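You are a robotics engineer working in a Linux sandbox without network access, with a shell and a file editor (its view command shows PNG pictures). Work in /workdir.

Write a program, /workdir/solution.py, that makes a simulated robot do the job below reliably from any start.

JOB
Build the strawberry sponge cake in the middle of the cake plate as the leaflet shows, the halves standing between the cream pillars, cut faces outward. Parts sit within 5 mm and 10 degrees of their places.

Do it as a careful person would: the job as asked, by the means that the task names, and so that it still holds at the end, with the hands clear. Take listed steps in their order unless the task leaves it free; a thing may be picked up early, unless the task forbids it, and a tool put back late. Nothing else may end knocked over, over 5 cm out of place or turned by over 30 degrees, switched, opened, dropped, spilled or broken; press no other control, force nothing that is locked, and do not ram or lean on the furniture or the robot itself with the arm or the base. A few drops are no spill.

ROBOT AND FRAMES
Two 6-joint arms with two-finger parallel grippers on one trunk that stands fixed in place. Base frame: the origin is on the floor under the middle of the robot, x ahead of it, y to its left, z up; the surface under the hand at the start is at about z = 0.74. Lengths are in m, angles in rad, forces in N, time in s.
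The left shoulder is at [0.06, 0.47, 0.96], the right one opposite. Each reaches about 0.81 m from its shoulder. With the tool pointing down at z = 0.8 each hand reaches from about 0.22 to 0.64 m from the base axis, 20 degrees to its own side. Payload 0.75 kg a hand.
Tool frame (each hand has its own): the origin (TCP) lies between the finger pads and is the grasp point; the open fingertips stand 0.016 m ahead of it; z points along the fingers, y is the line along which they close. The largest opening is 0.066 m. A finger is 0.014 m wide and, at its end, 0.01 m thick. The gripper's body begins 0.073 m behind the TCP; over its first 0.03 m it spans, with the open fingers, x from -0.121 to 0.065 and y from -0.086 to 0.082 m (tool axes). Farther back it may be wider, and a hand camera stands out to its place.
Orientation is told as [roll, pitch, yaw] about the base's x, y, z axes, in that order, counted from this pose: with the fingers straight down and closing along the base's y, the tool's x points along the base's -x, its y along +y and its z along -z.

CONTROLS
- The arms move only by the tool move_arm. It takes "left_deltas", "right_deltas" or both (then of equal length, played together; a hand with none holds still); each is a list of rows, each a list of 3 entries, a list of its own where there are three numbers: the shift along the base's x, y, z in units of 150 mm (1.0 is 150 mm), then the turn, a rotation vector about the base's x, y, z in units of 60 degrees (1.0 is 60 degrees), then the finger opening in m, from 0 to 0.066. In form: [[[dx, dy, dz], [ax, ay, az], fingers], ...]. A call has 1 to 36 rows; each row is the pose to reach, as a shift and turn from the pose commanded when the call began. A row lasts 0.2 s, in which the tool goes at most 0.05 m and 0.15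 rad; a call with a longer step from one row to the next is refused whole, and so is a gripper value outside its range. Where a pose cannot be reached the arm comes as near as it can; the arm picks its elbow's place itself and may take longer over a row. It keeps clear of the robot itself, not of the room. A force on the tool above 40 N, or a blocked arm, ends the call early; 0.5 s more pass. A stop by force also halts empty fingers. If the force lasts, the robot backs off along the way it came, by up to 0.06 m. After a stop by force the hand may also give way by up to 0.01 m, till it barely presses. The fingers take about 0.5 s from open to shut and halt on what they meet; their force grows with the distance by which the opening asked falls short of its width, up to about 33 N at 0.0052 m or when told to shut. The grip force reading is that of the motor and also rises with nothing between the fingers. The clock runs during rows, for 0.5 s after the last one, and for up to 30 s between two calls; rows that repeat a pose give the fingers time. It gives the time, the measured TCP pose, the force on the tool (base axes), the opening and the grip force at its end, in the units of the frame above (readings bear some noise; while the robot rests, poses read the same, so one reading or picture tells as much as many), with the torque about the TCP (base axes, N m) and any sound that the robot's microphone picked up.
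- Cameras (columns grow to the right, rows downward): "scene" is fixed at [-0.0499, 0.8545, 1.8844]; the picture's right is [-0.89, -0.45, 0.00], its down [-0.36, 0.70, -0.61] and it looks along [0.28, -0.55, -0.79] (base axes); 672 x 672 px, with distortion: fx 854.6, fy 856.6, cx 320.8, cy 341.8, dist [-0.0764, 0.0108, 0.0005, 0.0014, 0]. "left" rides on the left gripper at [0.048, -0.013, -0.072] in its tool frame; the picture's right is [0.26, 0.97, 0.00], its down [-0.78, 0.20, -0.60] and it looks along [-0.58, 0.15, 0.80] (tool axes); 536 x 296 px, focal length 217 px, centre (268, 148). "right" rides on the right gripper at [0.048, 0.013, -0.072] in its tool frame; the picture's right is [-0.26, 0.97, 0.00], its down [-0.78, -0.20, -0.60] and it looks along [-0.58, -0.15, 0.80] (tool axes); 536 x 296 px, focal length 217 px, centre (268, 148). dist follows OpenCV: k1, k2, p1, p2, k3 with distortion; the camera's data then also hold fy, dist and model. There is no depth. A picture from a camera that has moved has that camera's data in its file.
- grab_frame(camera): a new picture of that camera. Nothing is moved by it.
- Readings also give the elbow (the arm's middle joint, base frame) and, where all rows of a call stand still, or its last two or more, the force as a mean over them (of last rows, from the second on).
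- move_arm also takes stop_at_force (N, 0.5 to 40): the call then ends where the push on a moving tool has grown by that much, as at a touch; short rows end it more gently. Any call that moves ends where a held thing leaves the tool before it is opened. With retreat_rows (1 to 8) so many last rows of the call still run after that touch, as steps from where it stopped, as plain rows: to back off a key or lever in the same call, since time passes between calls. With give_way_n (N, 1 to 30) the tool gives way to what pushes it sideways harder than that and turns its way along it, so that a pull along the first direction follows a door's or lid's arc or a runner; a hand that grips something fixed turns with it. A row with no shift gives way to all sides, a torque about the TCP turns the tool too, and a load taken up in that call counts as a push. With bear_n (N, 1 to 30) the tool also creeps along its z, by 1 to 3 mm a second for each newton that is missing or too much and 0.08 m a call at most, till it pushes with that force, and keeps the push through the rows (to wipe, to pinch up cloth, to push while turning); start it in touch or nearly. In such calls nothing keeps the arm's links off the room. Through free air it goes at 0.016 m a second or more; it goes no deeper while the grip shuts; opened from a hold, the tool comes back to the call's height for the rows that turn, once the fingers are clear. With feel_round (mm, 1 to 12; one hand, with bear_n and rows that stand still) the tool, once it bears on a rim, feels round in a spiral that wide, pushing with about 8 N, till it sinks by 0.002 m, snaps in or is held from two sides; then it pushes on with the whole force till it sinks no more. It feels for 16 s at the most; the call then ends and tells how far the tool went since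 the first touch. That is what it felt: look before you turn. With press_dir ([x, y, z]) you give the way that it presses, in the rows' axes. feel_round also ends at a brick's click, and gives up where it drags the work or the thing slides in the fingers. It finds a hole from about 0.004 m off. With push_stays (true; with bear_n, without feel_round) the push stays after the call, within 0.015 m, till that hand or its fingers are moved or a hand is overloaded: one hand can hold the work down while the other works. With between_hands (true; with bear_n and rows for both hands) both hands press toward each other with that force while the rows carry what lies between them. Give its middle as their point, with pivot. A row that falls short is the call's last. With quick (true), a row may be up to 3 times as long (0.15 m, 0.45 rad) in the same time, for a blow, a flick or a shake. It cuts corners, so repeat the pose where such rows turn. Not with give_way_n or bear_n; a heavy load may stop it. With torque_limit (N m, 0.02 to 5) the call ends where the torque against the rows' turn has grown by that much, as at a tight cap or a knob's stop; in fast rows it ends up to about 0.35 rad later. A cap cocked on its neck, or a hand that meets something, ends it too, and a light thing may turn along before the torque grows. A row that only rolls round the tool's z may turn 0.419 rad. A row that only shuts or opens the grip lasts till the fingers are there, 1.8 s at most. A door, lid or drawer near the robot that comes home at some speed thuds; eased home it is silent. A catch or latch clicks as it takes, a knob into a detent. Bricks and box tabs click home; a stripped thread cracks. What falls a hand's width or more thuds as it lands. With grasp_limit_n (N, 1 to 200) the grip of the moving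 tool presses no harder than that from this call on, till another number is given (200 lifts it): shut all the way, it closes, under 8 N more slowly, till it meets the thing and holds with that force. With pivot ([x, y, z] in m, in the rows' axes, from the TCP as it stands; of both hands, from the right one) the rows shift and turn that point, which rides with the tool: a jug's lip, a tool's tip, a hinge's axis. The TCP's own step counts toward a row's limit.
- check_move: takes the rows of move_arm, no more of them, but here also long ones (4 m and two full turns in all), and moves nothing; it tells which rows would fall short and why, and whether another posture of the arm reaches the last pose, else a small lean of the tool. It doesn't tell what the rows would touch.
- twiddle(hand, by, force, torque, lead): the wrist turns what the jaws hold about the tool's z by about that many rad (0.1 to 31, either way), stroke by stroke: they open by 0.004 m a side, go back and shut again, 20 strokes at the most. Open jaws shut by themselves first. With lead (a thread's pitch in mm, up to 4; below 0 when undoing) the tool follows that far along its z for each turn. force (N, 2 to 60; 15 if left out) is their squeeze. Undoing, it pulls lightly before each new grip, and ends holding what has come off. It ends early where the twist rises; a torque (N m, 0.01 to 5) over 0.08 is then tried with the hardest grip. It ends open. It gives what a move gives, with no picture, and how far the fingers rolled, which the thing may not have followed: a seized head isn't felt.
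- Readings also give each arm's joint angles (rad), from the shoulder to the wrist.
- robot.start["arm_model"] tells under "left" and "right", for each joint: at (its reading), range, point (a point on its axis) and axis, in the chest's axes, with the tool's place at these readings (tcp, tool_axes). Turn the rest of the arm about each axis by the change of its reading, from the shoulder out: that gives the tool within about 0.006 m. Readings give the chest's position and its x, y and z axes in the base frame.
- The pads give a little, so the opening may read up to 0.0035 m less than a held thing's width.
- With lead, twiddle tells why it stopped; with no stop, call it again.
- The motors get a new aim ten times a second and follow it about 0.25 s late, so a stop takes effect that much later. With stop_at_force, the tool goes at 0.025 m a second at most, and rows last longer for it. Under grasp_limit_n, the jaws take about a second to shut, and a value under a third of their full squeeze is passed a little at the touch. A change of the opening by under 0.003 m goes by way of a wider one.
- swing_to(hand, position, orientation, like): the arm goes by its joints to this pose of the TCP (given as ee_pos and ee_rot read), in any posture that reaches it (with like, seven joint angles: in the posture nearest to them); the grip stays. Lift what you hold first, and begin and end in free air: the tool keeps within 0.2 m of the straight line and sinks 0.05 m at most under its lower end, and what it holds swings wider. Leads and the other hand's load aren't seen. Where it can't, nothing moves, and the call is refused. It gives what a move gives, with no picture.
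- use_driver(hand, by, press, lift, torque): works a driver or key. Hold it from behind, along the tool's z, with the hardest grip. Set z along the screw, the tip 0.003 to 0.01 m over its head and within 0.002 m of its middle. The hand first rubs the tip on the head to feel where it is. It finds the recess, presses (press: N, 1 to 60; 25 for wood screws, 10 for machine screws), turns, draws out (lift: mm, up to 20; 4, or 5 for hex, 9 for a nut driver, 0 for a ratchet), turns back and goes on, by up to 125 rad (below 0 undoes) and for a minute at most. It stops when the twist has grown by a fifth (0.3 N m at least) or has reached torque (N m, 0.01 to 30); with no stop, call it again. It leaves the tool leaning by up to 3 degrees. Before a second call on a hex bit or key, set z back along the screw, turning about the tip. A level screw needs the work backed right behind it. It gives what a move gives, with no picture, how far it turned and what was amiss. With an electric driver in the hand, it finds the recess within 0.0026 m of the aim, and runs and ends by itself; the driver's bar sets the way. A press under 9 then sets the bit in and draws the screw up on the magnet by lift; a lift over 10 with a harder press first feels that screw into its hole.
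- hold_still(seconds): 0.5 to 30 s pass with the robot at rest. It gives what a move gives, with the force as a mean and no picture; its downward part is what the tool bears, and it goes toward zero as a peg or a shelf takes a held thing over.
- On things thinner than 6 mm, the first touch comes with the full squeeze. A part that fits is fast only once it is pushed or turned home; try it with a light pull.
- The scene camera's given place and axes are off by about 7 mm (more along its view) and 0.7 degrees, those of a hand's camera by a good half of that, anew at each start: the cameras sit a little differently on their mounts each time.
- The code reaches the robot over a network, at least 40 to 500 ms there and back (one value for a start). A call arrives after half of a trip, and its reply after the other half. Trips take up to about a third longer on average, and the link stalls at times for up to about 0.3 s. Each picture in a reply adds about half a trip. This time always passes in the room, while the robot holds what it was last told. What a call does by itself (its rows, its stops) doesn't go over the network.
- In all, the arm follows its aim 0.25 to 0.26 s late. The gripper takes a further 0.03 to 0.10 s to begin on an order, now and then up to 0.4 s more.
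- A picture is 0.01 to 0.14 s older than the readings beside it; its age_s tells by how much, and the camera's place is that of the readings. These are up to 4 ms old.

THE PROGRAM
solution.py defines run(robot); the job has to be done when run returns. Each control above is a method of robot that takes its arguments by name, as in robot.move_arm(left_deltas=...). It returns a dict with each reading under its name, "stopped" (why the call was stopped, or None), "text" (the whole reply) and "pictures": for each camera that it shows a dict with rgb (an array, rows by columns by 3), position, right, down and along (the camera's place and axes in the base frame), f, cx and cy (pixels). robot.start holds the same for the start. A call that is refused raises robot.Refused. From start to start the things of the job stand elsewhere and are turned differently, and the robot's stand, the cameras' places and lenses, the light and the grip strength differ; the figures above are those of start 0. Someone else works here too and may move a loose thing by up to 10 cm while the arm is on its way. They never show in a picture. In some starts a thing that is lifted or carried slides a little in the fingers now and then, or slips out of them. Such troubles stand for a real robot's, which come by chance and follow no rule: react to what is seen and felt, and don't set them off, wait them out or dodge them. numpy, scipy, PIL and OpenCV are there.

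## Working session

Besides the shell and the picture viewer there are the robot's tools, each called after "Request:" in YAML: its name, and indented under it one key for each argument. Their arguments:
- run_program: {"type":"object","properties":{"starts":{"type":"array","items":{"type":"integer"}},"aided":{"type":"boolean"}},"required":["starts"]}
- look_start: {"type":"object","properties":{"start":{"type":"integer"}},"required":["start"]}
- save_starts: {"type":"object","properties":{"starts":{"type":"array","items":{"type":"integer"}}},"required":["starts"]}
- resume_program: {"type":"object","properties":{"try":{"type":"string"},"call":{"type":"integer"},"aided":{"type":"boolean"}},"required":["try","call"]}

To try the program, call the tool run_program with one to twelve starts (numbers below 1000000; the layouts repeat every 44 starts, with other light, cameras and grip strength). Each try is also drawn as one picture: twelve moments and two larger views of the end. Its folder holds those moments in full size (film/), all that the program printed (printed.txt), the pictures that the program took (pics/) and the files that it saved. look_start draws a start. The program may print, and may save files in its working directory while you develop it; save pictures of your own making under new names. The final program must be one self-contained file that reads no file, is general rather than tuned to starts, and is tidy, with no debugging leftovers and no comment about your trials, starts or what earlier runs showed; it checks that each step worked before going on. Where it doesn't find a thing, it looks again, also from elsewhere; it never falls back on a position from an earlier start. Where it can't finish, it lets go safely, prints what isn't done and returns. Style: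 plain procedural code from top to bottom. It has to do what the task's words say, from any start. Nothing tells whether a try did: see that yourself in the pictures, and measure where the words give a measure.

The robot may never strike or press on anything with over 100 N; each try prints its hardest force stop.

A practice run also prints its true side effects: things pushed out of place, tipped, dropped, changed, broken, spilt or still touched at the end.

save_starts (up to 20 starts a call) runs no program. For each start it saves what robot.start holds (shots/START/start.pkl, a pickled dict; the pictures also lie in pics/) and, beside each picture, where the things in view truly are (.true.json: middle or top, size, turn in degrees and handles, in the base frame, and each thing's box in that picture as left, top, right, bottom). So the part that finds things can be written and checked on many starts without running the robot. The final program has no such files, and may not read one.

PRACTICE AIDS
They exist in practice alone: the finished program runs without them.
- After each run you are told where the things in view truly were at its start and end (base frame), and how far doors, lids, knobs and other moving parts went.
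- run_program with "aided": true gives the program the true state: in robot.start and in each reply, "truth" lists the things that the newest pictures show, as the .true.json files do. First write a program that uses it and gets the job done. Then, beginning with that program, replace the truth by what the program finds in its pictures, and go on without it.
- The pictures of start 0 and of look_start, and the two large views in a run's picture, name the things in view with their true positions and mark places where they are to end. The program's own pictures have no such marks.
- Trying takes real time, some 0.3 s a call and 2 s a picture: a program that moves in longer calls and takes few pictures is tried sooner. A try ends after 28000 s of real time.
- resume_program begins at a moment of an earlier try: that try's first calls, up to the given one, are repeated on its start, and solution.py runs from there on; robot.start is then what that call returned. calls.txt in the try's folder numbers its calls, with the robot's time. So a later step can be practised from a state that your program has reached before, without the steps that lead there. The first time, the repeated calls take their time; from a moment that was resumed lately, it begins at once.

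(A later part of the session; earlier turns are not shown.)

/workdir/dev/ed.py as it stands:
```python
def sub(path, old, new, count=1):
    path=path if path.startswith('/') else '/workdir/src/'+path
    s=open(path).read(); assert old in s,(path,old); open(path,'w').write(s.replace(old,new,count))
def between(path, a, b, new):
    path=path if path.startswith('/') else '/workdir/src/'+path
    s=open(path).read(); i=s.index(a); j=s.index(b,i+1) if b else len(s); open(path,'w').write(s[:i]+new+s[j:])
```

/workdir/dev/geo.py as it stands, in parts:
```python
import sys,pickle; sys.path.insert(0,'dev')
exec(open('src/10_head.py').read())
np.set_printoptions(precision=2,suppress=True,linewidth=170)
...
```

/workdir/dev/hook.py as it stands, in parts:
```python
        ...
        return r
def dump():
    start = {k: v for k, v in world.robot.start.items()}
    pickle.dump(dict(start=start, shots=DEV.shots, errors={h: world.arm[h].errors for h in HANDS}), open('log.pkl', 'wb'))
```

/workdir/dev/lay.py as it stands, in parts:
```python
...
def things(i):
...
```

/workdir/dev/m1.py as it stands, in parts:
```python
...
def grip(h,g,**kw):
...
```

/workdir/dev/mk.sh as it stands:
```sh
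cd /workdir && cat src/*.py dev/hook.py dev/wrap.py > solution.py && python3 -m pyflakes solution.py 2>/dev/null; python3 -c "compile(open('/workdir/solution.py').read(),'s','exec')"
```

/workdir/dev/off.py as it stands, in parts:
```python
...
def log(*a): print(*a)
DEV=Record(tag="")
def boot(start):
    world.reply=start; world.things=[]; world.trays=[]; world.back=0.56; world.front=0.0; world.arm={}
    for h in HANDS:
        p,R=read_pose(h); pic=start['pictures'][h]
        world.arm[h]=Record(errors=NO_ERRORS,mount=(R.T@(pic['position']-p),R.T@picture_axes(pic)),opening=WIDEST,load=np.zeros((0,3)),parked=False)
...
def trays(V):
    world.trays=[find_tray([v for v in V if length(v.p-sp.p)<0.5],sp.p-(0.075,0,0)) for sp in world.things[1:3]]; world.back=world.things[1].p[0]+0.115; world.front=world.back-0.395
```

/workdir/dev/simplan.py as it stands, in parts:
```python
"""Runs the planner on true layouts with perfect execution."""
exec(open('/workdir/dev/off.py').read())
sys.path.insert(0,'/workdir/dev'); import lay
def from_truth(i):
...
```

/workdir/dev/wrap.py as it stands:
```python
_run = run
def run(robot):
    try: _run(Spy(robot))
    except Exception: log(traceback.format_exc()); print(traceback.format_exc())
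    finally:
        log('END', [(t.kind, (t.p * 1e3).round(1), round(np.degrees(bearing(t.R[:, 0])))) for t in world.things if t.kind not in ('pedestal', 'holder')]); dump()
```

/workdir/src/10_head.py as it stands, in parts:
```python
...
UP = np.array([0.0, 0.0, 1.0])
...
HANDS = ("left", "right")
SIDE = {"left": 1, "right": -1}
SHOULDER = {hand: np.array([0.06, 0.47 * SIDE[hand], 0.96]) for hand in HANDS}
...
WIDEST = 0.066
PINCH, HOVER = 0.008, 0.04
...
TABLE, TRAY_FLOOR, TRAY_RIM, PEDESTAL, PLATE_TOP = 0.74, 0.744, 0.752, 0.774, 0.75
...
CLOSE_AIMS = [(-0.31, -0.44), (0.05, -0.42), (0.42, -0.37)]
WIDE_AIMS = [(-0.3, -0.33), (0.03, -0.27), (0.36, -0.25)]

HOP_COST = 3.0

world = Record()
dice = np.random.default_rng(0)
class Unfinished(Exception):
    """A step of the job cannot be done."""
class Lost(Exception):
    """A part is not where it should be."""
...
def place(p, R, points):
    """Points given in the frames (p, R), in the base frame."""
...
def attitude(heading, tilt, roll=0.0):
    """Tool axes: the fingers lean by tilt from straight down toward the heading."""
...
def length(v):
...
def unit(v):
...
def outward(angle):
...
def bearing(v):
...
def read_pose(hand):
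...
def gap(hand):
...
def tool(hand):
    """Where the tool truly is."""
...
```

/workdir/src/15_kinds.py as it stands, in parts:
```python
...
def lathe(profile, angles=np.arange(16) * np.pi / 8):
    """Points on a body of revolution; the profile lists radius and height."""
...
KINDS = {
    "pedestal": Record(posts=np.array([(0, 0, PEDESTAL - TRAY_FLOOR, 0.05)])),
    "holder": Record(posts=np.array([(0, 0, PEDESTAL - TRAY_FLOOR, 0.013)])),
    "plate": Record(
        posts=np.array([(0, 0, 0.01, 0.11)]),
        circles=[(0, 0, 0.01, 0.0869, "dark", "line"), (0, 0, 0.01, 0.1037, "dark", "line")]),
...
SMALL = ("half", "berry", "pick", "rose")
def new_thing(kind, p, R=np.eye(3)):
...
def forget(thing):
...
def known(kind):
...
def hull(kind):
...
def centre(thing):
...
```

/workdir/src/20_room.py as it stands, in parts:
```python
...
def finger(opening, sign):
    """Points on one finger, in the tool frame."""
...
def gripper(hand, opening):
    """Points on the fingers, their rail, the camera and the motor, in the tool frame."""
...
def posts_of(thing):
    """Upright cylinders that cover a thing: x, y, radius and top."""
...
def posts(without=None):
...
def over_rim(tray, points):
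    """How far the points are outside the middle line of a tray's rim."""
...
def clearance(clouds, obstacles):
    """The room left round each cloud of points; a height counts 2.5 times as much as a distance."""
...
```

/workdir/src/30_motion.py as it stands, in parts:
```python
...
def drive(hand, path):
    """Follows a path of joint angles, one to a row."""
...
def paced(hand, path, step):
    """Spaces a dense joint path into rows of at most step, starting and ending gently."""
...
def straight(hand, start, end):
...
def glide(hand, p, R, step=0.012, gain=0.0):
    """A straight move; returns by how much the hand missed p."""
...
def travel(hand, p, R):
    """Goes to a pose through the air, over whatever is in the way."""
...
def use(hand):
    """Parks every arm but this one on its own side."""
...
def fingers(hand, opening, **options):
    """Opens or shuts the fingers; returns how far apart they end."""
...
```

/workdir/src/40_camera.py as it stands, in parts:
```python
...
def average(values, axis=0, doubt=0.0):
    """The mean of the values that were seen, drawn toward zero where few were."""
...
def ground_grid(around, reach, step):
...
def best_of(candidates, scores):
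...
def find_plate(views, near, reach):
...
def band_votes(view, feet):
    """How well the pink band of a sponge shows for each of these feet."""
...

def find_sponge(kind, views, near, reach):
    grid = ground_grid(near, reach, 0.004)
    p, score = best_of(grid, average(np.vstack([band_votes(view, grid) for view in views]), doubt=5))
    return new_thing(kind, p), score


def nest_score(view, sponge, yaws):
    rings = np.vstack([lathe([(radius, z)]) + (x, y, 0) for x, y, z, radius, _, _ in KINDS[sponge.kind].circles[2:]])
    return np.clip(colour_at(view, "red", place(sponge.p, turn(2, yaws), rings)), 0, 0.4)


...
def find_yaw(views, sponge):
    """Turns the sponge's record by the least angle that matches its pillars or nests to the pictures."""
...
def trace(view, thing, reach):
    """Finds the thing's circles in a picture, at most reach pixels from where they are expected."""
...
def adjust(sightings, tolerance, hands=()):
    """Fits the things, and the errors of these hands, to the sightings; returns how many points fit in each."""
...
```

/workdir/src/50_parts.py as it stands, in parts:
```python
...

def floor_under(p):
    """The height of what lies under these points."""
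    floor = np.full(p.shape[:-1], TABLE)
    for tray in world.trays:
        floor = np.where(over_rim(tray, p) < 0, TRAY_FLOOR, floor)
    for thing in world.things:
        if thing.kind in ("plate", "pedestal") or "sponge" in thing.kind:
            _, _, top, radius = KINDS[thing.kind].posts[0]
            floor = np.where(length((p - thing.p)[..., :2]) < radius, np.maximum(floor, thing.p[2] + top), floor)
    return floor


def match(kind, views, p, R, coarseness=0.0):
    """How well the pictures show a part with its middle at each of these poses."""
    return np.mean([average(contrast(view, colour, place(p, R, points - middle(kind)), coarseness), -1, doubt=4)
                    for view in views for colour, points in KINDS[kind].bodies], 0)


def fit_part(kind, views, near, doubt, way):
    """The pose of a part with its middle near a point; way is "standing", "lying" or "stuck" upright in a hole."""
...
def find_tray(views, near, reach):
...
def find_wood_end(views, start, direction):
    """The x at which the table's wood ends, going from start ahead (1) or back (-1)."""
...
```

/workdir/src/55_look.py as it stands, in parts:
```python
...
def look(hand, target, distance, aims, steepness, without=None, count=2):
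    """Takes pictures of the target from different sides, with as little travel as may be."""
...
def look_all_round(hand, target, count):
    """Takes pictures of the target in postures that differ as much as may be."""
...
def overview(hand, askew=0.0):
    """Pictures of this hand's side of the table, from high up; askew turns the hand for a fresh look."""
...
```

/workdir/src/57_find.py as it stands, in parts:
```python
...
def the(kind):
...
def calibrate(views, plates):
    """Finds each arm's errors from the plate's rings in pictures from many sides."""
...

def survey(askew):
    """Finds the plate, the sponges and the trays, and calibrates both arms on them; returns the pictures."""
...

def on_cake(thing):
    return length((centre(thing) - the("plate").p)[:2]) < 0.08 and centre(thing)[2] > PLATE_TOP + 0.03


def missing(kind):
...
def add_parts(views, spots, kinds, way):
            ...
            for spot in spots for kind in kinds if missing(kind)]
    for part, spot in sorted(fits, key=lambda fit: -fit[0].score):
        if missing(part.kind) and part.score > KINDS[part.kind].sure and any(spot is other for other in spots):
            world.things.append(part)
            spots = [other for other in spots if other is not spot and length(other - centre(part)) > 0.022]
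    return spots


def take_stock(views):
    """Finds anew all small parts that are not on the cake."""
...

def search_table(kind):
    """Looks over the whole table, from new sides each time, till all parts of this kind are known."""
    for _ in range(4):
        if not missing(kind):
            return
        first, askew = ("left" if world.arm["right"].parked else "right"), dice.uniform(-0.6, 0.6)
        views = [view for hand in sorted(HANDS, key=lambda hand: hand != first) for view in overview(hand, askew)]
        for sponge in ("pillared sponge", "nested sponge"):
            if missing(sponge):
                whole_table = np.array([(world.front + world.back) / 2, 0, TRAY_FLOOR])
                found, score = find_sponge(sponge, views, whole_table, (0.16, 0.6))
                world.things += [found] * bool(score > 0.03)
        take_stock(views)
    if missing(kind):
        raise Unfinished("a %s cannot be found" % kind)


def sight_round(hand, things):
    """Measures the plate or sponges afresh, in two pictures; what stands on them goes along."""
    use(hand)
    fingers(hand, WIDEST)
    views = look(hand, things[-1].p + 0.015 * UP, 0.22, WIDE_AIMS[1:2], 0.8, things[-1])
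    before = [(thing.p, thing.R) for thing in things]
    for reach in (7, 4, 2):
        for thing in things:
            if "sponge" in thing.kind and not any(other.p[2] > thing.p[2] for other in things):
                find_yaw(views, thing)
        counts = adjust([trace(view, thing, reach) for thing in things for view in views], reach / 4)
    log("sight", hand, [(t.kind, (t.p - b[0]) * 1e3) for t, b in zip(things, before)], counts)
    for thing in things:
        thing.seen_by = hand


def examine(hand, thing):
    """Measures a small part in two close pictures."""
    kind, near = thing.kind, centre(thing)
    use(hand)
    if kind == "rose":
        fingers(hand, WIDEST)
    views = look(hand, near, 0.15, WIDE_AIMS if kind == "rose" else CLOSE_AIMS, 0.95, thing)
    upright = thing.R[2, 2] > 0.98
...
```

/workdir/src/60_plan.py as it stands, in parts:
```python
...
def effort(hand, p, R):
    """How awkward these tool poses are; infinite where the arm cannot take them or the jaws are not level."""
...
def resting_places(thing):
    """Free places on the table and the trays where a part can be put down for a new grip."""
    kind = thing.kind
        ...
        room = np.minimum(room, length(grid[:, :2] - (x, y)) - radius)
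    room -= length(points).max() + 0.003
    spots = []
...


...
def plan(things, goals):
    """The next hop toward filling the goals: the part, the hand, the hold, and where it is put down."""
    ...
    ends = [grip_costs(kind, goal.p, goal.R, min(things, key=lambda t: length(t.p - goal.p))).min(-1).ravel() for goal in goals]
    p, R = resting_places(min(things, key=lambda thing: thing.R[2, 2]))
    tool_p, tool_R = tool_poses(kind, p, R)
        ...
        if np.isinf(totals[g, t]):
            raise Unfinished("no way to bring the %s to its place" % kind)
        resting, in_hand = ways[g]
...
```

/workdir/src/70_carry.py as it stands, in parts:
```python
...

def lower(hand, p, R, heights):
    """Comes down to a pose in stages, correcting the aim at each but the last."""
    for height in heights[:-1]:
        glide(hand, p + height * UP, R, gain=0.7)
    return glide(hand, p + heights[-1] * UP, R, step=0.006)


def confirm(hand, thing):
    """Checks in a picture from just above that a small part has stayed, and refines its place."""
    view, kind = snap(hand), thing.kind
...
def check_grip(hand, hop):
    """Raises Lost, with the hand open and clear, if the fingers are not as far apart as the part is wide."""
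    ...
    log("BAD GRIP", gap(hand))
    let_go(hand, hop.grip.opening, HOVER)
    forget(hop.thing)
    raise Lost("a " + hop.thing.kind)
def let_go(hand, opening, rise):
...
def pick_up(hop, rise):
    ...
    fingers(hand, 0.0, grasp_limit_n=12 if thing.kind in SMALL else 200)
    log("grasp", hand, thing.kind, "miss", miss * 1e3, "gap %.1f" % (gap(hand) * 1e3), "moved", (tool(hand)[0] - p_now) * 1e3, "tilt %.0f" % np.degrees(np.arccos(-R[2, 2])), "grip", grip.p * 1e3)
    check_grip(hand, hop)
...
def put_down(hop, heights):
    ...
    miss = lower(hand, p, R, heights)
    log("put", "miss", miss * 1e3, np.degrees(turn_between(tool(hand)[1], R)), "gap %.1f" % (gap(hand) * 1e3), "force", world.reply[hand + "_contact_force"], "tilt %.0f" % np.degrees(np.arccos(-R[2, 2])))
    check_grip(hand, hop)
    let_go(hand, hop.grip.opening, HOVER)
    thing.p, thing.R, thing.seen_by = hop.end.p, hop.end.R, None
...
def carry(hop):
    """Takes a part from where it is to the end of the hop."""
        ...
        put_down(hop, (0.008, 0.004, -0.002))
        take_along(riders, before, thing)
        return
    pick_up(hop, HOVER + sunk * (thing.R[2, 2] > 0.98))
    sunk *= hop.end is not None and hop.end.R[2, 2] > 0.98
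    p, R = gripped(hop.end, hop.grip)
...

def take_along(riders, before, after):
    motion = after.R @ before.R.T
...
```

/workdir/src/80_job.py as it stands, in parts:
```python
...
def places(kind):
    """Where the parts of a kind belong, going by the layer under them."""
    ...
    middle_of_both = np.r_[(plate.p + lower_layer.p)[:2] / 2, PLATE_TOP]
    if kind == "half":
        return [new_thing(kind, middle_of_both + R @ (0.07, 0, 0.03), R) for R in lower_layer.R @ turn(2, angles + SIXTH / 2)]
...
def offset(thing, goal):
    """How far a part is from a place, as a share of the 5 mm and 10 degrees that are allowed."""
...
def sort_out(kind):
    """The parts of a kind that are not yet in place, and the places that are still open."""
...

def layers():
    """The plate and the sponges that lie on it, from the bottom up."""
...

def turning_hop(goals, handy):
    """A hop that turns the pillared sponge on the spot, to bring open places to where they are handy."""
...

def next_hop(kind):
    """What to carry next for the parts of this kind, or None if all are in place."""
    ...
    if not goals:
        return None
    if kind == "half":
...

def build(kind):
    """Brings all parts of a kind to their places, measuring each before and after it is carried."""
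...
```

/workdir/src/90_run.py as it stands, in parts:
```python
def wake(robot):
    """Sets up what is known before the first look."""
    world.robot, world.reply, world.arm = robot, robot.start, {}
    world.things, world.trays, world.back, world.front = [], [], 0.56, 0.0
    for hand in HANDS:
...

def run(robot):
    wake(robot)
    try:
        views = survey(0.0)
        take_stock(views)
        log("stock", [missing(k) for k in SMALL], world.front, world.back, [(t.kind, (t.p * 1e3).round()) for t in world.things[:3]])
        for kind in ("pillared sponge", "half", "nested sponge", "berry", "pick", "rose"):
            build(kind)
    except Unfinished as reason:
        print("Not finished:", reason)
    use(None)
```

View /workdir/view/a.png

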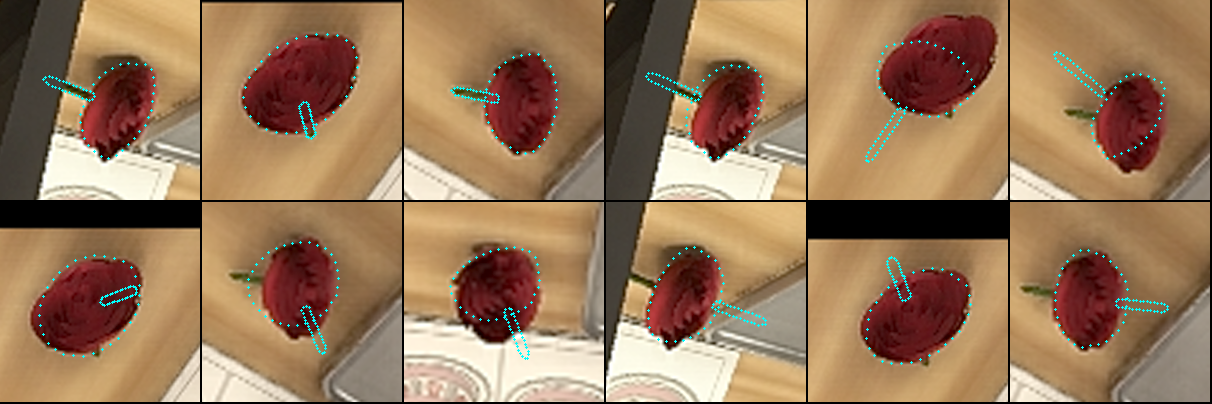

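```bash
cd /workdir && python3 - <<'EOF'
exec(open('/workdir/dev/ed.py').read())
sub('10_head.py','WIDE_AIMS = [(-0.3, -0.33), (0.03, -0.27), (0.36, -0.25)]\n','WIDE_AIMS = [(-0.3, -0.33), (0.03, -0.27), (0.36, -0.25)]\nCAKE_AIMS = [(0.03, -0.1)]\n')
sub('10_head.py','HOP_COST = 3.0\n','HOP_COST = 3.0\nSPONGES = {"right": "nested sponge", "left": "pillared sponge"}\n')
between('50_parts.py','def floor_under','def match','''def floor_under(p, for_sponge=False):
    """The height of what lies under these points; a sponge rests on the other's pillars."""
    floor = np.full(p.shape[:-1], TABLE)
    for tray in world.trays:
        floor = np.where(over_rim(tray, p) < 0, TRAY_FLOOR, floor)
    for thing in world.things:
        if thing.kind in ("plate", "pedestal") or "sponge" in thing.kind:
            shape = KINDS[thing.kind].posts
            top = thing.p[2] + (shape[:, 2].max() if for_sponge else shape[0, 2])
            floor = np.where(length((p - thing.p)[..., :2]) < shape[0, 3], np.maximum(floor, top), floor)
    return floor


''')
between('40_camera.py','def find_sponge','def nest_score','''def find_sponge(kind, views, near, reach):
    grid = ground_grid(near, reach, 0.004)
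    if world.trays:
        grid[..., 2] = floor_under(grid, for_sponge=True)
    p, score = best_of(grid, average(np.vstack([band_votes(view, grid) for view in views]), doubt=5))
    return new_thing(kind, p), score


''')
between('57_find.py','def survey','def on_cake','''def look_at_sponge(hand, p, without):
    use(hand)
    fingers(hand, WIDEST)
    return look(hand, p + 0.015 * UP, 0.24, CAKE_AIMS, 0.7, without)


def survey(askew):
    """Finds the plate, the sponges and the trays, and calibrates both arms on them; returns the pictures."""
    views, plates = [], {}
    usual = {hand: np.array([0.58, 0.32 * SIDE[hand], PEDESTAL]) for hand in HANDS}
    world.things, world.trays = [], []
    for hand, kind in SPONGES.items():
        own = overview(hand, askew)
        plates[hand], _ = find_plate(own, np.array([0.5, 0, 0]), 0.24)
        sponge, score = find_sponge(kind, own, usual[hand], 0.18)
        if score < 0.015:
            raise Lost("the " + kind)
        world.things.append(sponge)
        world.back = sponge.p[0] + 0.09
        views += own + look_all_round(hand, plates[hand].p + 0.01 * UP, 4) + look_at_sponge(hand, sponge.p, sponge)
    world.things = [calibrate(views, plates)]
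    for hand, kind in SPONGES.items():
        own = [view for view in views if view.hand == hand]
        world.things.append(find_sponge(kind, own, usual[hand], 0.18)[0])
        find_yaw(own[-2:], the(kind))
    for reach in (5, 3, 2):
        counts = adjust([trace(view, thing, reach) for view in views for thing in world.things], reach / 4, HANDS)
    log("survey", counts.reshape(len(views), -1).T, [np.degrees(world.arm[h].errors[:6]) for h in HANDS])
    if counts.reshape(len(views), -1).sum(0).min() < 60:
        raise Lost("the plate or a sponge")
    for hand, kind in SPONGES.items():
        sponge = the(kind)
        tray = find_tray([view for view in views if length(view.p - sponge.p) < 0.5], sponge.p - (0.075, 0, 0), 0.04)
        world.trays.append(tray)
        for fixture, x, y in (("pedestal", 0.075, 0), ("holder", -0.026, -0.099 * SIDE[hand])):
            world.things.append(new_thing(fixture, np.r_[(tray.p + tray.R @ (x, y, 0))[:2], TRAY_FLOOR]))
    between = np.mean([tray.p for tray in world.trays], 0)
    world.back, world.front = find_wood_end(views, between, 1), find_wood_end(views, between, -1)
    return views


def layers():
    """The plate and the sponges that lie on it, from the bottom up."""
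    sponges = [thing for thing in known("pillared sponge") + known("nested sponge")
               if length((thing.p - the("plate").p)[:2]) < 0.04]
    return [the("plate")] + sponges


''')
between('57_find.py','def search_table',None,'''def search_table(kind):
    """Looks over the whole table, from new sides each time, till all parts of this kind are known."""
    for _ in range(4):
        if not missing(kind):
            return
        hands, askew = sorted(HANDS, key=lambda hand: world.arm[hand].parked), dice.uniform(-0.6, 0.6)
        views = [view for hand in hands for view in overview(hand, askew)]
        for sponge in filter(missing, ("pillared sponge", "nested sponge")):
            others = [other.p for other in world.things if "sponge" in other.kind]
            found, score = find_sponge(sponge, views, np.array([world.back - 0.2, 0, 0]), (0.16, 0.6), others)
            log("refound", sponge, found.p, score)
            world.things += [found] * bool(score > 0.025)
        views += sight(hands[-1], layers())
        take_stock(views)
        log("stock", [missing(k) for k in SMALL])
    if missing(kind):
        raise Unfinished("a %s cannot be found" % kind)


def fit_round(views, stack):
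    """Fits a stack of round things to the pictures; tells whether enough of each one's circles were found."""
    for reach in (7, 4, 2):
        if "sponge" in stack[-1].kind:
            find_yaw(views, stack[-1])
        counts = adjust([trace(view, thing, reach) for thing in stack for view in views], reach / 4)
    log("counts", counts)
    return counts.reshape(len(stack), -1).sum(1)[[0, -1]].min() >= 25


def take_along(riders, before, after):
    """Moves the records of things that stand on one that has moved."""
    motion = after.R @ before.R.T
    for rider in riders:
        rider.p, rider.R = after.p + motion @ (rider.p - before.p), motion @ rider.R


def sight(hand, stack):
    """Measures the plate with its sponges, or one sponge, afresh; looks farther round if it has moved."""
    base, before = stack[0], [new_thing(thing.kind, thing.p, thing.R) for thing in stack]
    riders = [[thing for thing in world.things if thing.kind in SMALL and on_cake(thing)
               and layer.kind == ("pillared sponge" if thing.kind == "half" else "nested sponge")] for layer in stack]
    views = []
    for attempt in range(4):
        views = look_at_sponge(hand, stack[-1].p, stack[-1])
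        if fit_round(views, stack):
            break
        world.things = [thing for thing in world.things if not any(thing is layer for layer in stack)]
        views += overview(hand, dice.uniform(-0.6, 0.6)) if attempt else []
        for layer, old in zip(stack, before):
            near, reach = (old.p, 0.13) if layer is base else (base.p, 0.04)
            found, _ = find_plate(views, near, reach) if layer.kind == "plate" else find_sponge(layer.kind, views, near, reach)
            layer.p, layer.R = found.p, old.R
            world.things.append(layer)
    else:
        raise Unfinished("the %s cannot be found" % stack[-1].kind)
    log("sight", hand, [(t.kind[:3], (t.p - b.p)[:2] * 1e3, round(np.degrees(bearing(t.R[:, 0])), 1)) for t, b in zip(stack, before)])
    for layer, old, group in zip(stack, before, riders):
        take_along(group, old, layer)
        layer.seen_by = hand
    return views


def examine(hand, thing):
    """Measures a small part in two close pictures."""
    kind, near, shape = thing.kind, centre(thing), KINDS[thing.kind]
    use(hand)
    if kind == "rose":
        fingers(hand, WIDEST)
    views = look(hand, near, 0.15, WIDE_AIMS if kind == "rose" else CLOSE_AIMS, 0.95, thing)
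    upright, way = thing.R[2, 2] > 0.98, "stuck" if shape.rest else "standing"
    found = fit_part(kind, views, near, 0.004, way if upright else "lying")
    if found.score < shape.sure + 0.1:
        other = fit_part(kind, views, near, 0.008, "lying" if upright or shape.rest else way)
        log("other", "%.2f %.2f" % (found.score, other.score), other.R[2, 2])
        if other.score > found.score + 0.08 and (other.R[2, 2] < 0.85 or not upright):
            found = other
    log("examine", hand, kind, "%.2f" % found.score, (centre(found) - near) * 1e3, "tilt %.0f" % np.degrees(np.arccos(min(1, found.R[2, 2]))))
    if found.score < 0.65 * shape.sure:
        forget(thing)
        raise Lost("a " + kind)
    thing.p, thing.R, thing.seen_by, thing.views = found.p, found.R, hand, views


def measure(hand, thing):
    if thing.kind in SMALL:
        examine(hand, thing)
    else:
        sight(hand, layers() if any(thing is layer for layer in layers()) else [thing])
''')
sub('40_camera.py','def find_sponge(kind, views, near, reach):','def find_sponge(kind, views, near, reach, others=()):')
sub('40_camera.py','''    p, score = best_of(grid, average(np.vstack([band_votes(view, grid) for view in views]), doubt=5))
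''','''    votes = average(np.vstack([band_votes(view, grid) for view in views]), doubt=5)
    for other in others:
        votes[length(grid - other) < 0.05] = 0
    p, score = best_of(grid, votes)
''')
sub('57_find.py','''    for part, spot in sorted(fits, key=lambda fit: -fit[0].score):
        if missing(part.kind) and part.score > KINDS[part.kind].sure and any(spot is other for other in spots):''','''    for part, spot in sorted(fits, key=lambda fit: -fit[0].score):
        enough = KINDS[part.kind].sure * (0.65 if on_cake(part) else 1)
        if missing(part.kind) and part.score > enough and any(spot is other for other in spots):''')
sub('57_find.py','length(other - centre(part)) > 0.022]','''
                     length(other - centre(part)) > length(hull(part.kind)[:, :2]).max() + 0.008]''')
sub('57_find.py','spots if other is not spot and \n','spots if other is not spot and\n')
sub('60_plan.py','''    room -= length(points).max() + 0.003''','''    for x, y, _ in world.lane:
        room = np.minimum(room, length(grid[:, :2] - (x, y)) - 0.12)
    room -= length(points).max() + 0.003''')
sub('60_plan.py','''            raise Unfinished("no way to bring the %s to its place" % kind)''','''            return None''')
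sub('60_plan.py','''    p, R = resting_places(min(things, key=lambda thing: thing.R[2, 2]))''','''    p, R = resting_places(min(things, key=lambda thing: thing.R[2, 2]))''')
between('70_carry.py','def take_along',None,'')
between('70_carry.py','def lower','def confirm','''def lower(hand, p, R, heights):
    """Comes down to a pose in stages, correcting the aim at each but the last."""
    for height in heights[:-1]:
        miss = glide(hand, p + height * UP, R, gain=0.7)
        DEV.stages.append(miss * 1e3)
    return glide(hand, p + heights[-1] * UP, R, step=0.006)


''')
sub('70_carry.py','''    let_go(hand, hop.grip.opening, HOVER)
    forget(hop.thing)''','''    let_go(hand, hop.grip.opening, 2 * HOVER)
    forget(hop.thing)''')
sub('70_carry.py','''        take_along(riders, before, thing)
''','''        take_along(riders, before, thing)
        for rider in riders:
            rider.seen_by, rider.hops = None, rider.hops + 1
''')
EOF
cat > src/75_plate.py <<'EOF'


# ---------------------------------------------------------------- sliding the plate

def in_lane(thing, lane):
    return min(length(lane[:, None, :2] - post[:2]).min() - post[2] for post in posts_of(thing)) < 0.118


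def working_place():
    """Where the plate is best worked on: where it is, or nearer if the arms would be stretched there."""
    plate = the("plate").p
    spots = ground_grid(plate, 0.14, 0.01).reshape(-1, 3)
    lanes = np.linspace(plate, spots, 8, axis=1)
    left, right = (length((spots - SHOULDER[hand])[:, :2]) for hand in HANDS)
    distance = length(spots - plate)
    cost = (30 * np.maximum(0, left - 0.615) + 20 * np.maximum(0, right - 0.68) + 5 * distance
            + 0.4 * (distance > 0.001) + 0.3 * (distance > 0.03))
    cost += [0.5 * sum(in_lane(thing, lane) for thing in world.things if thing.kind in SMALL) for lane in lanes] * (distance > 0.001)
    rims = lanes[:, 1:, None] + lathe([(0.11, 0)])
    free = np.min([over_rim(tray, rims).min((1, 2)) for tray in world.trays], 0) > 0.012
    cost[~(free & (spots[:, 0] > world.front + 0.095)) & (distance > 0.001)] = np.inf
    return spots[cost.argmin()]


def drag_plate(target):
    """Presses two fingertips on the plate's border and slides it toward the target."""
    plate = the("plate")
    shift = target - plate.p
    angle, swing, tilt = (np.radians(a).ravel() for a in np.meshgrid(np.arange(0, 360, 15), (-20, 0, 20), np.arange(0, 56, 7.5)))
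    R = attitude(angle + np.pi + swing, tilt)
    radius = 0.088 if len(layers()) > 1 else 0.06
    p = plate.p + 0.01 * UP + radius * outward(angle) - (finger(0.05, 1) @ R[:, 2].T).min(0)[:, None] * UP
    p[:, :2] -= 0.016 * R[:, :2, 2]
    obstacles = posts(without=plate)
    costs = []
    for hand in HANDS:
        cost = effort(hand, p, R) + effort(hand, p + shift, R) + 4 * np.sin(angle - bearing(shift)) ** 2 + swing ** 2
        points, good = gripper(hand, 0.05), np.isfinite(cost)
        room = np.minimum(clearance(place(p[good], R[good], points), obstacles),
                          clearance(place(p[good] + shift, R[good], points), posts_without_cake()))
        cost[good] += np.where(room > 0.004, 0.005 / np.maximum(room, 0.004), np.inf)
        costs.append(cost)
    if np.isinf(costs).all():
        return HANDS[0]
    hand, k = np.unravel_index(np.argmin(costs), np.shape(costs))
    hand, p, R = HANDS[hand], p[k], R[k]
    use(hand)
    fingers(hand, 0.05)
    travel(hand, p + HOVER * UP, R)
    lower(hand, p, R, (0.028, 0.012, 0.004, -0.012))
    start = tool(hand)[0]
    log("press", hand, np.degrees([angle[k], swing[k], tilt[k]]), (start - p) * 1e3, world.reply[hand + "_contact_force"])
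    drive(hand, paced(hand, straight(hand, (p - 0.012 * UP, R), (p - 0.012 * UP + shift + 0.005 * unit(shift), R)), 0.004))
    log("dragged", (tool(hand)[0] - start) * 1e3, shift * 1e3, world.reply[hand + "_contact_force"])
    moved = (tool(hand)[0] - start) * (1, 1, 0)
    for thing in layers() + [thing for thing in world.things if thing.kind in SMALL and on_cake(thing)]:
        thing.p = thing.p + moved
    glide(hand, tool(hand)[0] + HOVER * UP, R, step=0.006)
    return hand


def posts_without_cake():
    return np.array([post for post in posts() if length(post[:2] - the("plate").p[:2]) > 0.08])


def slide_plate(target):
    """Slides the plate, with all that is on it, to the target; tells whether it got there."""
    for _ in range(4):
        if length(target - the("plate").p) < 0.015:
            return True
        sight(drag_plate(target), layers())
    return length(target - the("plate").p) < 0.035


def clear_lane():
    """Sets aside the small parts that lie where the plate is to slide."""
    for _ in range(30):
        try:
            for kind in SMALL:
                search_table(kind)
            in_way = [thing for thing in world.things if thing.kind in SMALL and in_lane(thing, world.lane)]
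            if not in_way:
                return
            p, R = resting_places(in_way[0])
            nearest = np.argsort(length(p - in_way[0].p))[:36]
            work(plan(in_way[:1], [new_thing(in_way[0].kind, p[k], R[k]) for k in nearest]), in_way[:1])
        except Lost as lost:
            log("LOST", lost)
    raise Unfinished("the plate's way cannot be cleared")
EOF
python3 - <<'EOF'
exec(open('/workdir/dev/ed.py').read())
between('80_job.py','def layers','def turning_hop','')
between('80_job.py','def build',None,'''def nearer_hand(thing):
    return min(HANDS, key=lambda hand: length(thing.p - SHOULDER[hand]) + 0.1 * world.arm[hand].parked)


def work(hop, candidates):
    """Does the next thing that the hop needs: a look at the cake, a look at the part, or the hop itself."""
    if hop is None:
        unseen = [thing for thing in candidates if thing.seen_by is None]
        if not unseen:
            raise Unfinished("the %s cannot be gripped and brought to its place" % candidates[0].kind)
        return measure(nearer_hand(unseen[0]), unseen[0])
    log("plan", hop.thing.kind, hop.hand, "%.1f" % hop.cost, hop.thing.p * 1e3, hop.end.p * 1e3, hop.turns)
    DEV.tag = hop.thing.kind
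    if length((hop.end.p - the("plate").p)[:2]) < 0.11 and layers()[-1].seen_by != hop.hand:
        sight(hop.hand, layers())
    elif hop.thing.seen_by != hop.hand:
        measure(hop.hand, hop.thing)
    else:
        carry(hop)
        DEV.tag = "after " + hop.thing.kind
        measure(hop.hand, hop.thing)
        if hop.thing.kind in ("half", "pillared sponge") or len(layers()) > 2: log("OFFSET %.2f" % min(offset(hop.thing, goal) for goal in places(hop.thing.kind)) if len(layers()) > 1 else "")


def build(kind):
    """Brings all parts of a kind to their places, measuring each before and after it is carried."""
    for _ in range(30 + 20 * KINDS[kind].count):
        try:
            search_table(kind)
            loose, goals = sort_out(kind)
            unseen = [thing for thing in known(kind) if thing.seen_by is None]
            if goals:
                work(next_hop(loose, goals), loose)
            elif unseen:
                measure(nearer_hand(unseen[0]), unseen[0])
            else:
                return
        except Lost as lost:
            log("LOST", lost)
    raise Unfinished("the %s does not stay in place" % kind)
''')
between('80_job.py','def next_hop','    if kind == "half":','''def next_hop(loose, goals):
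    """What to carry next for these parts to fill these places."""
    kind = loose[0].kind
''')
between('90_run.py','def run',None,'''def run(robot):
    wake(robot)
    try:
        views = survey(0.0)
        take_stock(views)
        log("stock", [missing(k) for k in SMALL], world.front, world.back, [(t.kind[:3], (t.p * 1e3).round()) for t in world.things[:3]])
        home, nearer = the("plate").p, working_place()
        log("working place", (nearer - home) * 1e3)
        if length(nearer - home) > 0.015:
            world.lane = np.linspace(home, nearer, 8)
            clear_lane()
            slide_plate(nearer)
        for kind in ("pillared sponge", "half", "nested sponge", "berry", "pick", "rose"):
            build(kind)
        if length(the("plate").p - home) > 0.035:
            slide_plate(home)
    except Unfinished as reason:
        print("Not finished:", reason)
    use(None)
''')
sub('90_run.py','world.things, world.trays, world.back, world.front = [], [], 0.56, 0.0','world.things, world.trays, world.lane, world.back, world.front = [], [], [], 0.56, 0.0')
sub('/workdir/dev/off.py','world.trays=[]; world.back=0.56','world.trays=[]; world.lane=[]; world.back=0.56')
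sub('/workdir/dev/off.py','sp.p-(0.075,0,0)) for','sp.p-(0.075,0,0),0.03) for')
sub('/workdir/dev/off.py','DEV=Record(tag="")','DEV=Record(tag="",stages=[])')
sub('/workdir/dev/hook.py',"tag='')","tag='', stages=[], moves=[])")
sub('/workdir/dev/hook.py',"shots=DEV.shots,","shots=DEV.shots, moves=DEV.moves,")
sub('/workdir/dev/hook.py',"def dump():","""_send = send
def send(hand, poses, **k):
    arm = world.arm[hand]; moving = arm.moving.copy(); r = _send(hand, poses, **k)
    DEV.moves.append(dict(hand=hand, poses=poses, read=read_pose(hand), moving=moving, shift=arm.shift.copy(), twist=arm.twist.copy(), load=len(arm.load), clock=world.reply['clock'], force=world.reply[hand + '_contact_force'], ran=r, opening=arm.opening, gap=gap(hand), who=traceback.extract_stack()[-3].name + '<' + traceback.extract_stack()[-4].name))
    return r
def dump():""")
sub('70_carry.py','''"grip", grip.p * 1e3)''','''"h %.0f" % (grip.p[2] * 1e3), *DEV.stages[-2:])''')
sub('70_carry.py','''"tilt %.0f" % np.degrees(np.arccos(-R[2, 2])))
    check_grip(hand, hop)
    let_go''','''"tilt %.0f" % np.degrees(np.arccos(-R[2, 2])), *DEV.stages[-3:])
    check_grip(hand, hop)
    let_go''')
EOF
sh dev/mk.sh; cat > /tmp/m2.py <<'EOF'
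exec(open('/workdir/dev/simplan.py').read().split("if __name__")[0])
for i in range(34):
    from_truth(i); c=the('plate').p; t0=time.time(); w=working_place(); lane=np.linspace(c,w,8)
    print(i,[round(float(length((c-SHOULDER[h])[:2])),2) for h in HANDS],((w-c)*1e3)[:2].round(),[round(float(length((w-SHOULDER[h])[:2])),3) for h in HANDS],sum(in_lane(t,lane) for t in world.things if t.kind in SMALL),'%.1fs'%(time.time()-t0))
EOF
python3 /tmp/m2.py | paste - - | column -t
```

```text
bash: column: command not found
```

```bash
cd /workdir && python3 /tmp/m2.py | paste - -
```

```text
0 [0.61, 0.61] [0. 0.] [0.613, 0.613] 0 1.4s	1 [0.66, 0.61] [-40.  30.] [0.612, 0.61] 0 1.3s
2 [0.63, 0.64] [ 0. -0.] [0.628, 0.642] 0 1.4s	3 [0.57, 0.59] [ 0. -0.] [0.574, 0.585] 0 0.9s
4 [0.61, 0.7] [ 0. -0.] [0.611, 0.703] 0 1.0s	5 [0.55, 0.57] [ 0. -0.] [0.55, 0.573] 0 0.9s
6 [0.68, 0.59] [-50.  50.] [0.61, 0.598] 0 1.1s	7 [0.62, 0.6] [0. 0.] [0.622, 0.601] 0 1.3s
8 [0.68, 0.59] [-70.  10.] [0.627, 0.55] 0 1.0s	9 [0.58, 0.71] [-20. -20.] [0.577, 0.684] 0 1.1s
10 [0.6, 0.63] [ 0. -0.] [0.603, 0.628] 0 1.0s	11 [0.58, 0.6] [ 0. -0.] [0.584, 0.6] 0 1.0s
12 [0.65, 0.71] [-50.  -0.] [0.612, 0.678] 0 1.1s	13 [0.58, 0.66] [ 0. -0.] [0.582, 0.656] 0 0.9s
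14 [0.69, 0.69] [-60.  50.] [0.614, 0.684] 0 0.9s	15 [0.69, 0.78] [-130.  -20.] [0.607, 0.676] 0 0.9s
16 [0.67, 0.52] [-40.  40.] [0.619, 0.527] 0 1.0s	17 [0.73, 0.58] [-60.  50.] [0.653, 0.57] 0 0.8s
18 [0.64, 0.59] [-20.  20.] [0.614, 0.59] 0 1.1s	19 [0.69, 0.6] [-40.  60.] [0.615, 0.619] 0 1.1s
20 [0.57, 0.72] [-20. -20.] [0.568, 0.693] 0 1.1s	21 [0.69, 0.65] [-80.  20.] [0.618, 0.612] 0 1.0s
22 [0.59, 0.61] [ 0. -0.] [0.588, 0.606] 0 0.9s	23 [0.74, 0.62] [-100.   80.] [0.611, 0.607] 0 1.3s
24 [0.71, 0.67] [-100.   30.] [0.618, 0.62] 0 1.4s	25 [0.69, 0.76] [-100.   -0.] [0.616, 0.691] 0 1.0s
26 [0.72, 0.69] [-120.   30.] [0.616, 0.629] 0 0.9s	27 [0.61, 0.64] [ 0. -0.] [0.608, 0.644] 0 0.9s
28 [0.67, 0.77] [-90. -20.] [0.613, 0.698] 0 0.8s	29 [0.75, 0.58] [-60.  70.] [0.654, 0.579] 1 0.9s
30 [0.73, 0.63] [-40.  70.] [0.649, 0.646] 0 1.2s	31 [0.63, 0.68] [ 0. -0.] [0.625, 0.676] 0 1.0s
32 [0.64, 0.7] [-30.  -0.] [0.619, 0.677] 0 1.3s	33 [0.67, 0.62] [-40.  30.] [0.616, 0.612] 0 0.9s
```

```bash
cd /workdir && python3 - <<'EOF'
exec(open('/workdir/dev/ed.py').read())
sub('75_plate.py','lathe([(0.11, 0)])','0.11 * outward(np.arange(64) * np.pi / 32)')
EOF
sh dev/mk.sh
```

```text
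(no output)
```

Request:
run_program:
  starts: [0,3,15,23,29]
  aided: true

```text
start 0: the program ran to its end; ended at 963 s after 567 calls; force stops 0; side effects: none; picture: runs/014_start0/film.png
truly, at the start (base frame, m): cake plate middle [0.454, 0.0, 0.745], turned -1.0 degrees; pillared sponge middle [0.585, 0.365, 0.806], turned -90.0 degrees; nested sponge middle [0.566, -0.278, 0.797], turned -89.0 degrees; strawberry half middle [0.595, 0.255, 0.76], turned 47.0 degrees; strawberry half middle [0.504, 0.477, 0.76], turned -90.0 degrees; strawberry half middle [0.324, 0.446, 0.756], turned 178.0 degrees; strawberry half middle [0.339, 0.516, 0.756], turned -61.0 degrees; strawberry half middle [0.318, 0.353, 0.756], turned 126.0 degrees; strawberry half middle [0.404, 0.465, 0.76], turned -169.0 degrees; hulled strawberry middle [0.367, -0.376, 0.76], turned -89.0 degrees; hulled strawberry middle [0.366, -0.31, 0.76], turned -42.0 degrees; hulled strawberry middle [0.365, -0.244, 0.76], turned 5.0 degrees; hulled strawberry middle [0.433, -0.375, 0.76], turned 52.0 degrees; hulled strawberry middle [0.432, -0.309, 0.76], turned 99.0 degrees; hulled strawberry middle [0.431, -0.243, 0.76], turned 146.0 degrees; flower pick middle [0.484, 0.266, 0.787], turned -90.0 degrees
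truly, at the end (base frame, m): cake plate middle [0.454, 0.0, 0.745], turned -1.0 degrees; pillared sponge middle [0.456, 0.001, 0.782], turned 90.0 degrees; nested sponge middle [0.456, 0.001, 0.837], turned -90.0 degrees; strawberry half middle [0.457, 0.065, 0.796], turned 90.0 degrees; strawberry half middle [0.404, 0.032, 0.796], turned 151.0 degrees; hulled strawberry middle [0.401, 0.002, 0.86], turned -89.0 degrees; hulled strawberry middle [0.43, -0.048, 0.86], turned -42.0 degrees; hulled strawberry middle [0.486, -0.047, 0.86], turned 5.0 degrees; hulled strawberry middle [0.485, 0.051, 0.86], turned 53.0 degrees; hulled strawberry middle [0.43, 0.05, 0.86], turned 99.0 degrees; hulled strawberry middle [0.513, 0.0, 0.86], turned 130.0 degrees; flower pick middle [0.457, 0.001, 0.831], turned -86.0 degrees; sugar rose middle [0.623, -0.073, 0.753], turned 101.0 degrees; filling tray middle [0.51, 0.365, 0.757], turned -90.0 degrees; topping tray middle [0.491, -0.279, 0.757], turned -89.0 degrees
Not finished: the rose cannot be gripped and brought to its place

start 3: the program ran to its end; ended at 496 s after 286 calls; force stops 0; side effects: none; picture: runs/014_start3/film.png
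truly, at the start (base frame, m): cake plate middle [0.399, 0.007, 0.745], turned 3.0 degrees; pillared sponge middle [0.535, 0.315, 0.806], turned -90.0 degrees; nested sponge middle [0.535, -0.295, 0.797], turned -90.0 degrees; strawberry half middle [0.331, 0.321, 0.76], turned -27.0 degrees; strawberry half middle [0.259, 0.464, 0.756], turned -47.0 degrees; strawberry half middle [0.553, 0.018, 0.756], turned 155.0 degrees; strawberry half middle [0.363, 0.187, 0.76], turned 106.0 degrees; strawberry half middle [0.525, 0.426, 0.76], turned 22.0 degrees; strawberry half middle [0.496, 0.513, 0.756], turned 83.0 degrees; hulled strawberry middle [0.335, -0.39, 0.76], turned -90.0 degrees; hulled strawberry middle [0.335, -0.324, 0.76], turned -43.0 degrees; hulled strawberry middle [0.335, -0.258, 0.76], turned 4.0 degrees; hulled strawberry middle [0.401, -0.39, 0.76], turned 51.0 degrees; hulled strawberry middle [0.403, -0.31, 0.76], turned 178.0 degrees; hulled strawberry middle [0.414, -0.253, 0.76], turned 162.0 degrees; flower pick middle [0.434, 0.216, 0.787], turned -90.0 degrees
truly, at the end (base frame, m): cake plate middle [0.399, 0.007, 0.745], turned 3.0 degrees; pillared sponge middle [0.4, 0.006, 0.782], turned 149.0 degrees; nested sponge middle [0.535, -0.295, 0.797], turned -90.0 degrees; strawberry half middle [0.4, 0.069, 0.796], turned 90.0 degrees; strawberry half middle [0.259, 0.464, 0.756], turned -47.0 degrees; strawberry half middle [0.344, -0.023, 0.796], turned -152.0 degrees; strawberry half middle [0.399, -0.056, 0.796], turned -91.0 degrees; strawberry half middle [0.454, 0.038, 0.796], turned 29.0 degrees; strawberry half middle [0.453, -0.025, 0.796], turned -33.0 degrees; hulled strawberry middle [0.335, -0.39, 0.76], turned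 -90.0 degrees; hulled strawberry middle [0.335, -0.324, 0.76], turned -43.0 degrees; hulled strawberry middle [0.335, -0.258, 0.76], turned 4.0 degrees; hulled strawberry middle [0.401, -0.39, 0.76], turned 51.0 degrees; hulled strawberry middle [0.403, -0.31, 0.76], turned 178.0 degrees; hulled strawberry middle [0.414, -0.253, 0.76], turned 162.0 degrees; flower pick middle [0.434, 0.216, 0.787], turned -90.0 degrees
solution.py:1237: RuntimeWarning: invalid value encountered in arccos
  log("grasp", hand, thing.kind, "miss", miss * 1e3, "gap %.1f" % (gap(hand) * 1e3), "moved", (tool(hand)[0] - p_now) * 1e3, "tilt %.0f" % np.degrees(np.arccos(-R[2, 2])), "h %.0f" % (grip.p[2] * 1e3), *DEV.stages[-2:])
Not finished: the half cannot be gripped and brought to its place

start 15: the program ran to its end; ended at 1729 s after 1094 calls; force stops 0; side effects: none; picture: runs/014_start15/film.png
truly, at the start (base frame, m): cake plate middle [0.626, 0.067, 0.745], turned 13.0 degrees; pillared sponge middle [0.671, 0.364, 0.806], turned -91.0 degrees; nested sponge middle [0.675, -0.254, 0.797], turned -91.0 degrees; strawberry half middle [0.46, 0.516, 0.756], turned -95.0 degrees; strawberry half middle [0.461, 0.437, 0.76], turned -36.0 degrees; strawberry half middle [0.491, 0.247, 0.76], turned -144.0 degrees; strawberry half middle [0.644, 0.492, 0.76], turned 93.0 degrees; strawberry half middle [0.527, 0.41, 0.76], turned 134.0 degrees; strawberry half middle [0.54, 0.343, 0.76], turned 88.0 degrees; hulled strawberry middle [0.473, -0.344, 0.76], turned -91.0 degrees; hulled strawberry middle [0.475, -0.278, 0.76], turned -44.0 degrees; hulled strawberry middle [0.476, -0.212, 0.76], turned 3.0 degrees; hulled strawberry middle [0.539, -0.346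, 0.76], turned 50.0 degrees; hulled strawberry middle [0.558, -0.281, 0.76], turned -165.0 degrees; hulled strawberry middle [0.558, -0.209, 0.76], turned -103.0 degrees; flower pick middle [0.569, 0.265, 0.787], turned -91.0 degrees
truly, at the end (base frame, m): cake plate middle [0.598, 0.074, 0.745], turned 24.0 degrees; pillared sponge middle [0.597, 0.074, 0.782], turned 90.0 degrees; nested sponge middle [0.596, 0.073, 0.837], turned -90.0 degrees; strawberry half middle [0.544, 0.102, 0.796], turned 151.0 degrees; hulled strawberry middle [0.473, -0.344, 0.76], turned -91.0 degrees; hulled strawberry middle [0.475, -0.278, 0.76], turned -44.0 degrees; hulled strawberry middle [0.476, -0.212, 0.76], turned 3.0 degrees; hulled strawberry middle [0.453, -0.088, 0.756], turned 49.0 degrees; hulled strawberry middle [0.569, 0.023, 0.86], turned -166.0 degrees; hulled strawberry middle [0.54, 0.071, 0.86], turned -128.0 degrees; flower pick middle [0.569, 0.265, 0.787], turned -91.0 degrees; sugar rose middle [0.537, 0.541, 0.753], turned 126.0 degrees; filling tray middle [0.596, 0.365, 0.757], turned -91.0 degrees
Not finished: the nested sponge cannot be found

start 23: the program ran to its end; ended at 109 s after 63 calls; force stops 0; side effects: none; picture: runs/014_start23/film.png
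truly, at the start (base frame, m): cake plate middle [0.547, -0.083, 0.745], turned 2.0 degrees; pillared sponge middle [0.585, 0.265, 0.806], turned -90.0 degrees; nested sponge middle [0.569, -0.355, 0.797], turned -89.0 degrees; strawberry half middle [0.32, 0.264, 0.756], turned -14.0 degrees; strawberry half middle [0.387, 0.182, 0.76], turned -141.0 degrees; strawberry half middle [0.315, 0.2, 0.756], turned 14.0 degrees; strawberry half middle [0.451, 0.141, 0.76], turned 166.0 degrees; strawberry half middle [0.381, 0.444, 0.756], turned -155.0 degrees; strawberry half middle [0.427, 0.448, 0.756], turned 130.0 degrees; hulled strawberry middle [0.371, -0.454, 0.76], turned -89.0 degrees; hulled strawberry middle [0.37, -0.388, 0.76], turned -42.0 degrees; hulled strawberry middle [0.368, -0.322, 0.76], turned 5.0 degrees; hulled strawberry middle [0.434, -0.441, 0.76], turned -45.0 degrees; hulled strawberry middle [0.436, -0.387, 0.76], turned 99.0 degrees; hulled strawberry middle [0.434, -0.321, 0.76], turned 146.0 degrees; flower pick middle [0.484, 0.165, 0.787], turned -90.0 degrees
truly, at the end (base frame, m): cake plate middle [0.547, -0.083, 0.745], turned 2.0 degrees; pillared sponge middle [0.585, 0.265, 0.806], turned -90.0 degrees; nested sponge middle [0.569, -0.355, 0.797], turned -89.0 degrees; strawberry half middle [0.32, 0.264, 0.756], turned -14.0 degrees; strawberry half middle [0.387, 0.182, 0.76], turned -141.0 degrees; strawberry half middle [0.315, 0.2, 0.756], turned 14.0 degrees; strawberry half middle [0.451, 0.141, 0.76], turned 166.0 degrees; strawberry half middle [0.381, 0.444, 0.756], turned -155.0 degrees; strawberry half middle [0.427, 0.448, 0.756], turned 130.0 degrees; hulled strawberry middle [0.371, -0.454, 0.76],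 turned -89.0 degrees; hulled strawberry middle [0.37, -0.388, 0.76], turned -42.0 degrees; hulled strawberry middle [0.368, -0.322, 0.76], turned 5.0 degrees; hulled strawberry middle [0.434, -0.441, 0.76], turned -45.0 degrees; hulled strawberry middle [0.436, -0.387, 0.76], turned 99.0 degrees; hulled strawberry middle [0.434, -0.321, 0.76], turned 146.0 degrees; flower pick middle [0.484, 0.165, 0.787], turned -90.0 degrees
Traceback (most recent call last):
  File "solution.py", line 1563, in run
    try: _run(Spy(robot))
         ~~~~^^^^^^^^^^^^
  File "solution.py", line 1511, in run
    views = survey(0.0)
  File "solution.py", line 906, in survey
    world.things = [calibrate(views, plates)]
                    ~~~~~~~~~^^^^^^^^^^^^^^^
  File "solution.py", line 876, in calibrate
    raise Lost("the plate")
<run_path>.Lost: the plate

start 29: the program ran to its end; ended at 116 s after 64 calls; force stops 0; side effects: none; picture: runs/014_start29/film.png
truly, at the start (base frame, m): cake plate middle [0.518, -0.119, 0.745], turned 0.0 degrees; pillared sponge middle [0.635, 0.215, 0.806], turned -90.0 degrees; nested sponge middle [0.633, -0.398, 0.797], turned -90.0 degrees; strawberry half middle [0.623, 0.107, 0.76], turned 104.0 degrees; strawberry half middle [0.391, 0.025, 0.756], turned -156.0 degrees; strawberry half middle [0.692, 0.106, 0.76], turned 130.0 degrees; strawberry half middle [0.478, 0.277, 0.76], turned 63.0 degrees; strawberry half middle [0.502, 0.193, 0.76], turned 77.0 degrees; strawberry half middle [0.423, 0.12, 0.76], turned -165.0 degrees; hulled strawberry middle [0.432, -0.492, 0.76], turned -90.0 degrees; hulled strawberry middle [0.433, -0.426, 0.76], turned -43.0 degrees; hulled strawberry middle [0.446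, -0.369, 0.76], turned 101.0 degrees; hulled strawberry middle [0.498, -0.492, 0.76], turned 51.0 degrees; hulled strawberry middle [0.499, -0.426, 0.76], turned 98.0 degrees; hulled strawberry middle [0.499, -0.36, 0.76], turned 145.0 degrees; flower pick middle [0.534, 0.116, 0.787], turned -90.0 degrees
truly, at the end (base frame, m): cake plate middle [0.518, -0.119, 0.745], turned 0.0 degrees; pillared sponge middle [0.635, 0.215, 0.806], turned -90.0 degrees; nested sponge middle [0.633, -0.398, 0.797], turned -90.0 degrees; strawberry half middle [0.623, 0.107, 0.76], turned 104.0 degrees; strawberry half middle [0.391, 0.025, 0.756], turned -156.0 degrees; strawberry half middle [0.692, 0.106, 0.76], turned 130.0 degrees; strawberry half middle [0.502, 0.193, 0.76], turned 77.0 degrees; strawberry half middle [0.423, 0.12, 0.76], turned -165.0 degrees; hulled strawberry middle [0.432, -0.492, 0.76], turned -90.0 degrees; hulled strawberry middle [0.433, -0.426, 0.76], turned -43.0 degrees; hulled strawberry middle [0.446, -0.369, 0.76], turned 101.0 degrees; hulled strawberry middle [0.498, -0.492, 0.76], turned 51.0 degrees; hulled strawberry middle [0.499, -0.426, 0.76], turned 98.0 degrees; hulled strawberry middle [0.499, -0.36, 0.76], turned 145.0 degrees; flower pick middle [0.534, 0.116, 0.787], turned -90.0 degrees; sugar rose middle [0.691, -0.106, 0.753], turned -78.0 degrees
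Traceback (most recent call last):
  File "solution.py", line 1563, in run
    try: _run(Spy(robot))
         ~~~~^^^^^^^^^^^^
  File "solution.py", line 1511, in run
    views = survey(0.0)
  File "solution.py", line 906, in survey
    world.things = [calibrate(views, plates)]
                    ~~~~~~~~~^^^^^^^^^^^^^^^
  File "solution.py", line 876, in calibrate
    raise Lost("the plate")
<run_path>.Lost: the plate
```

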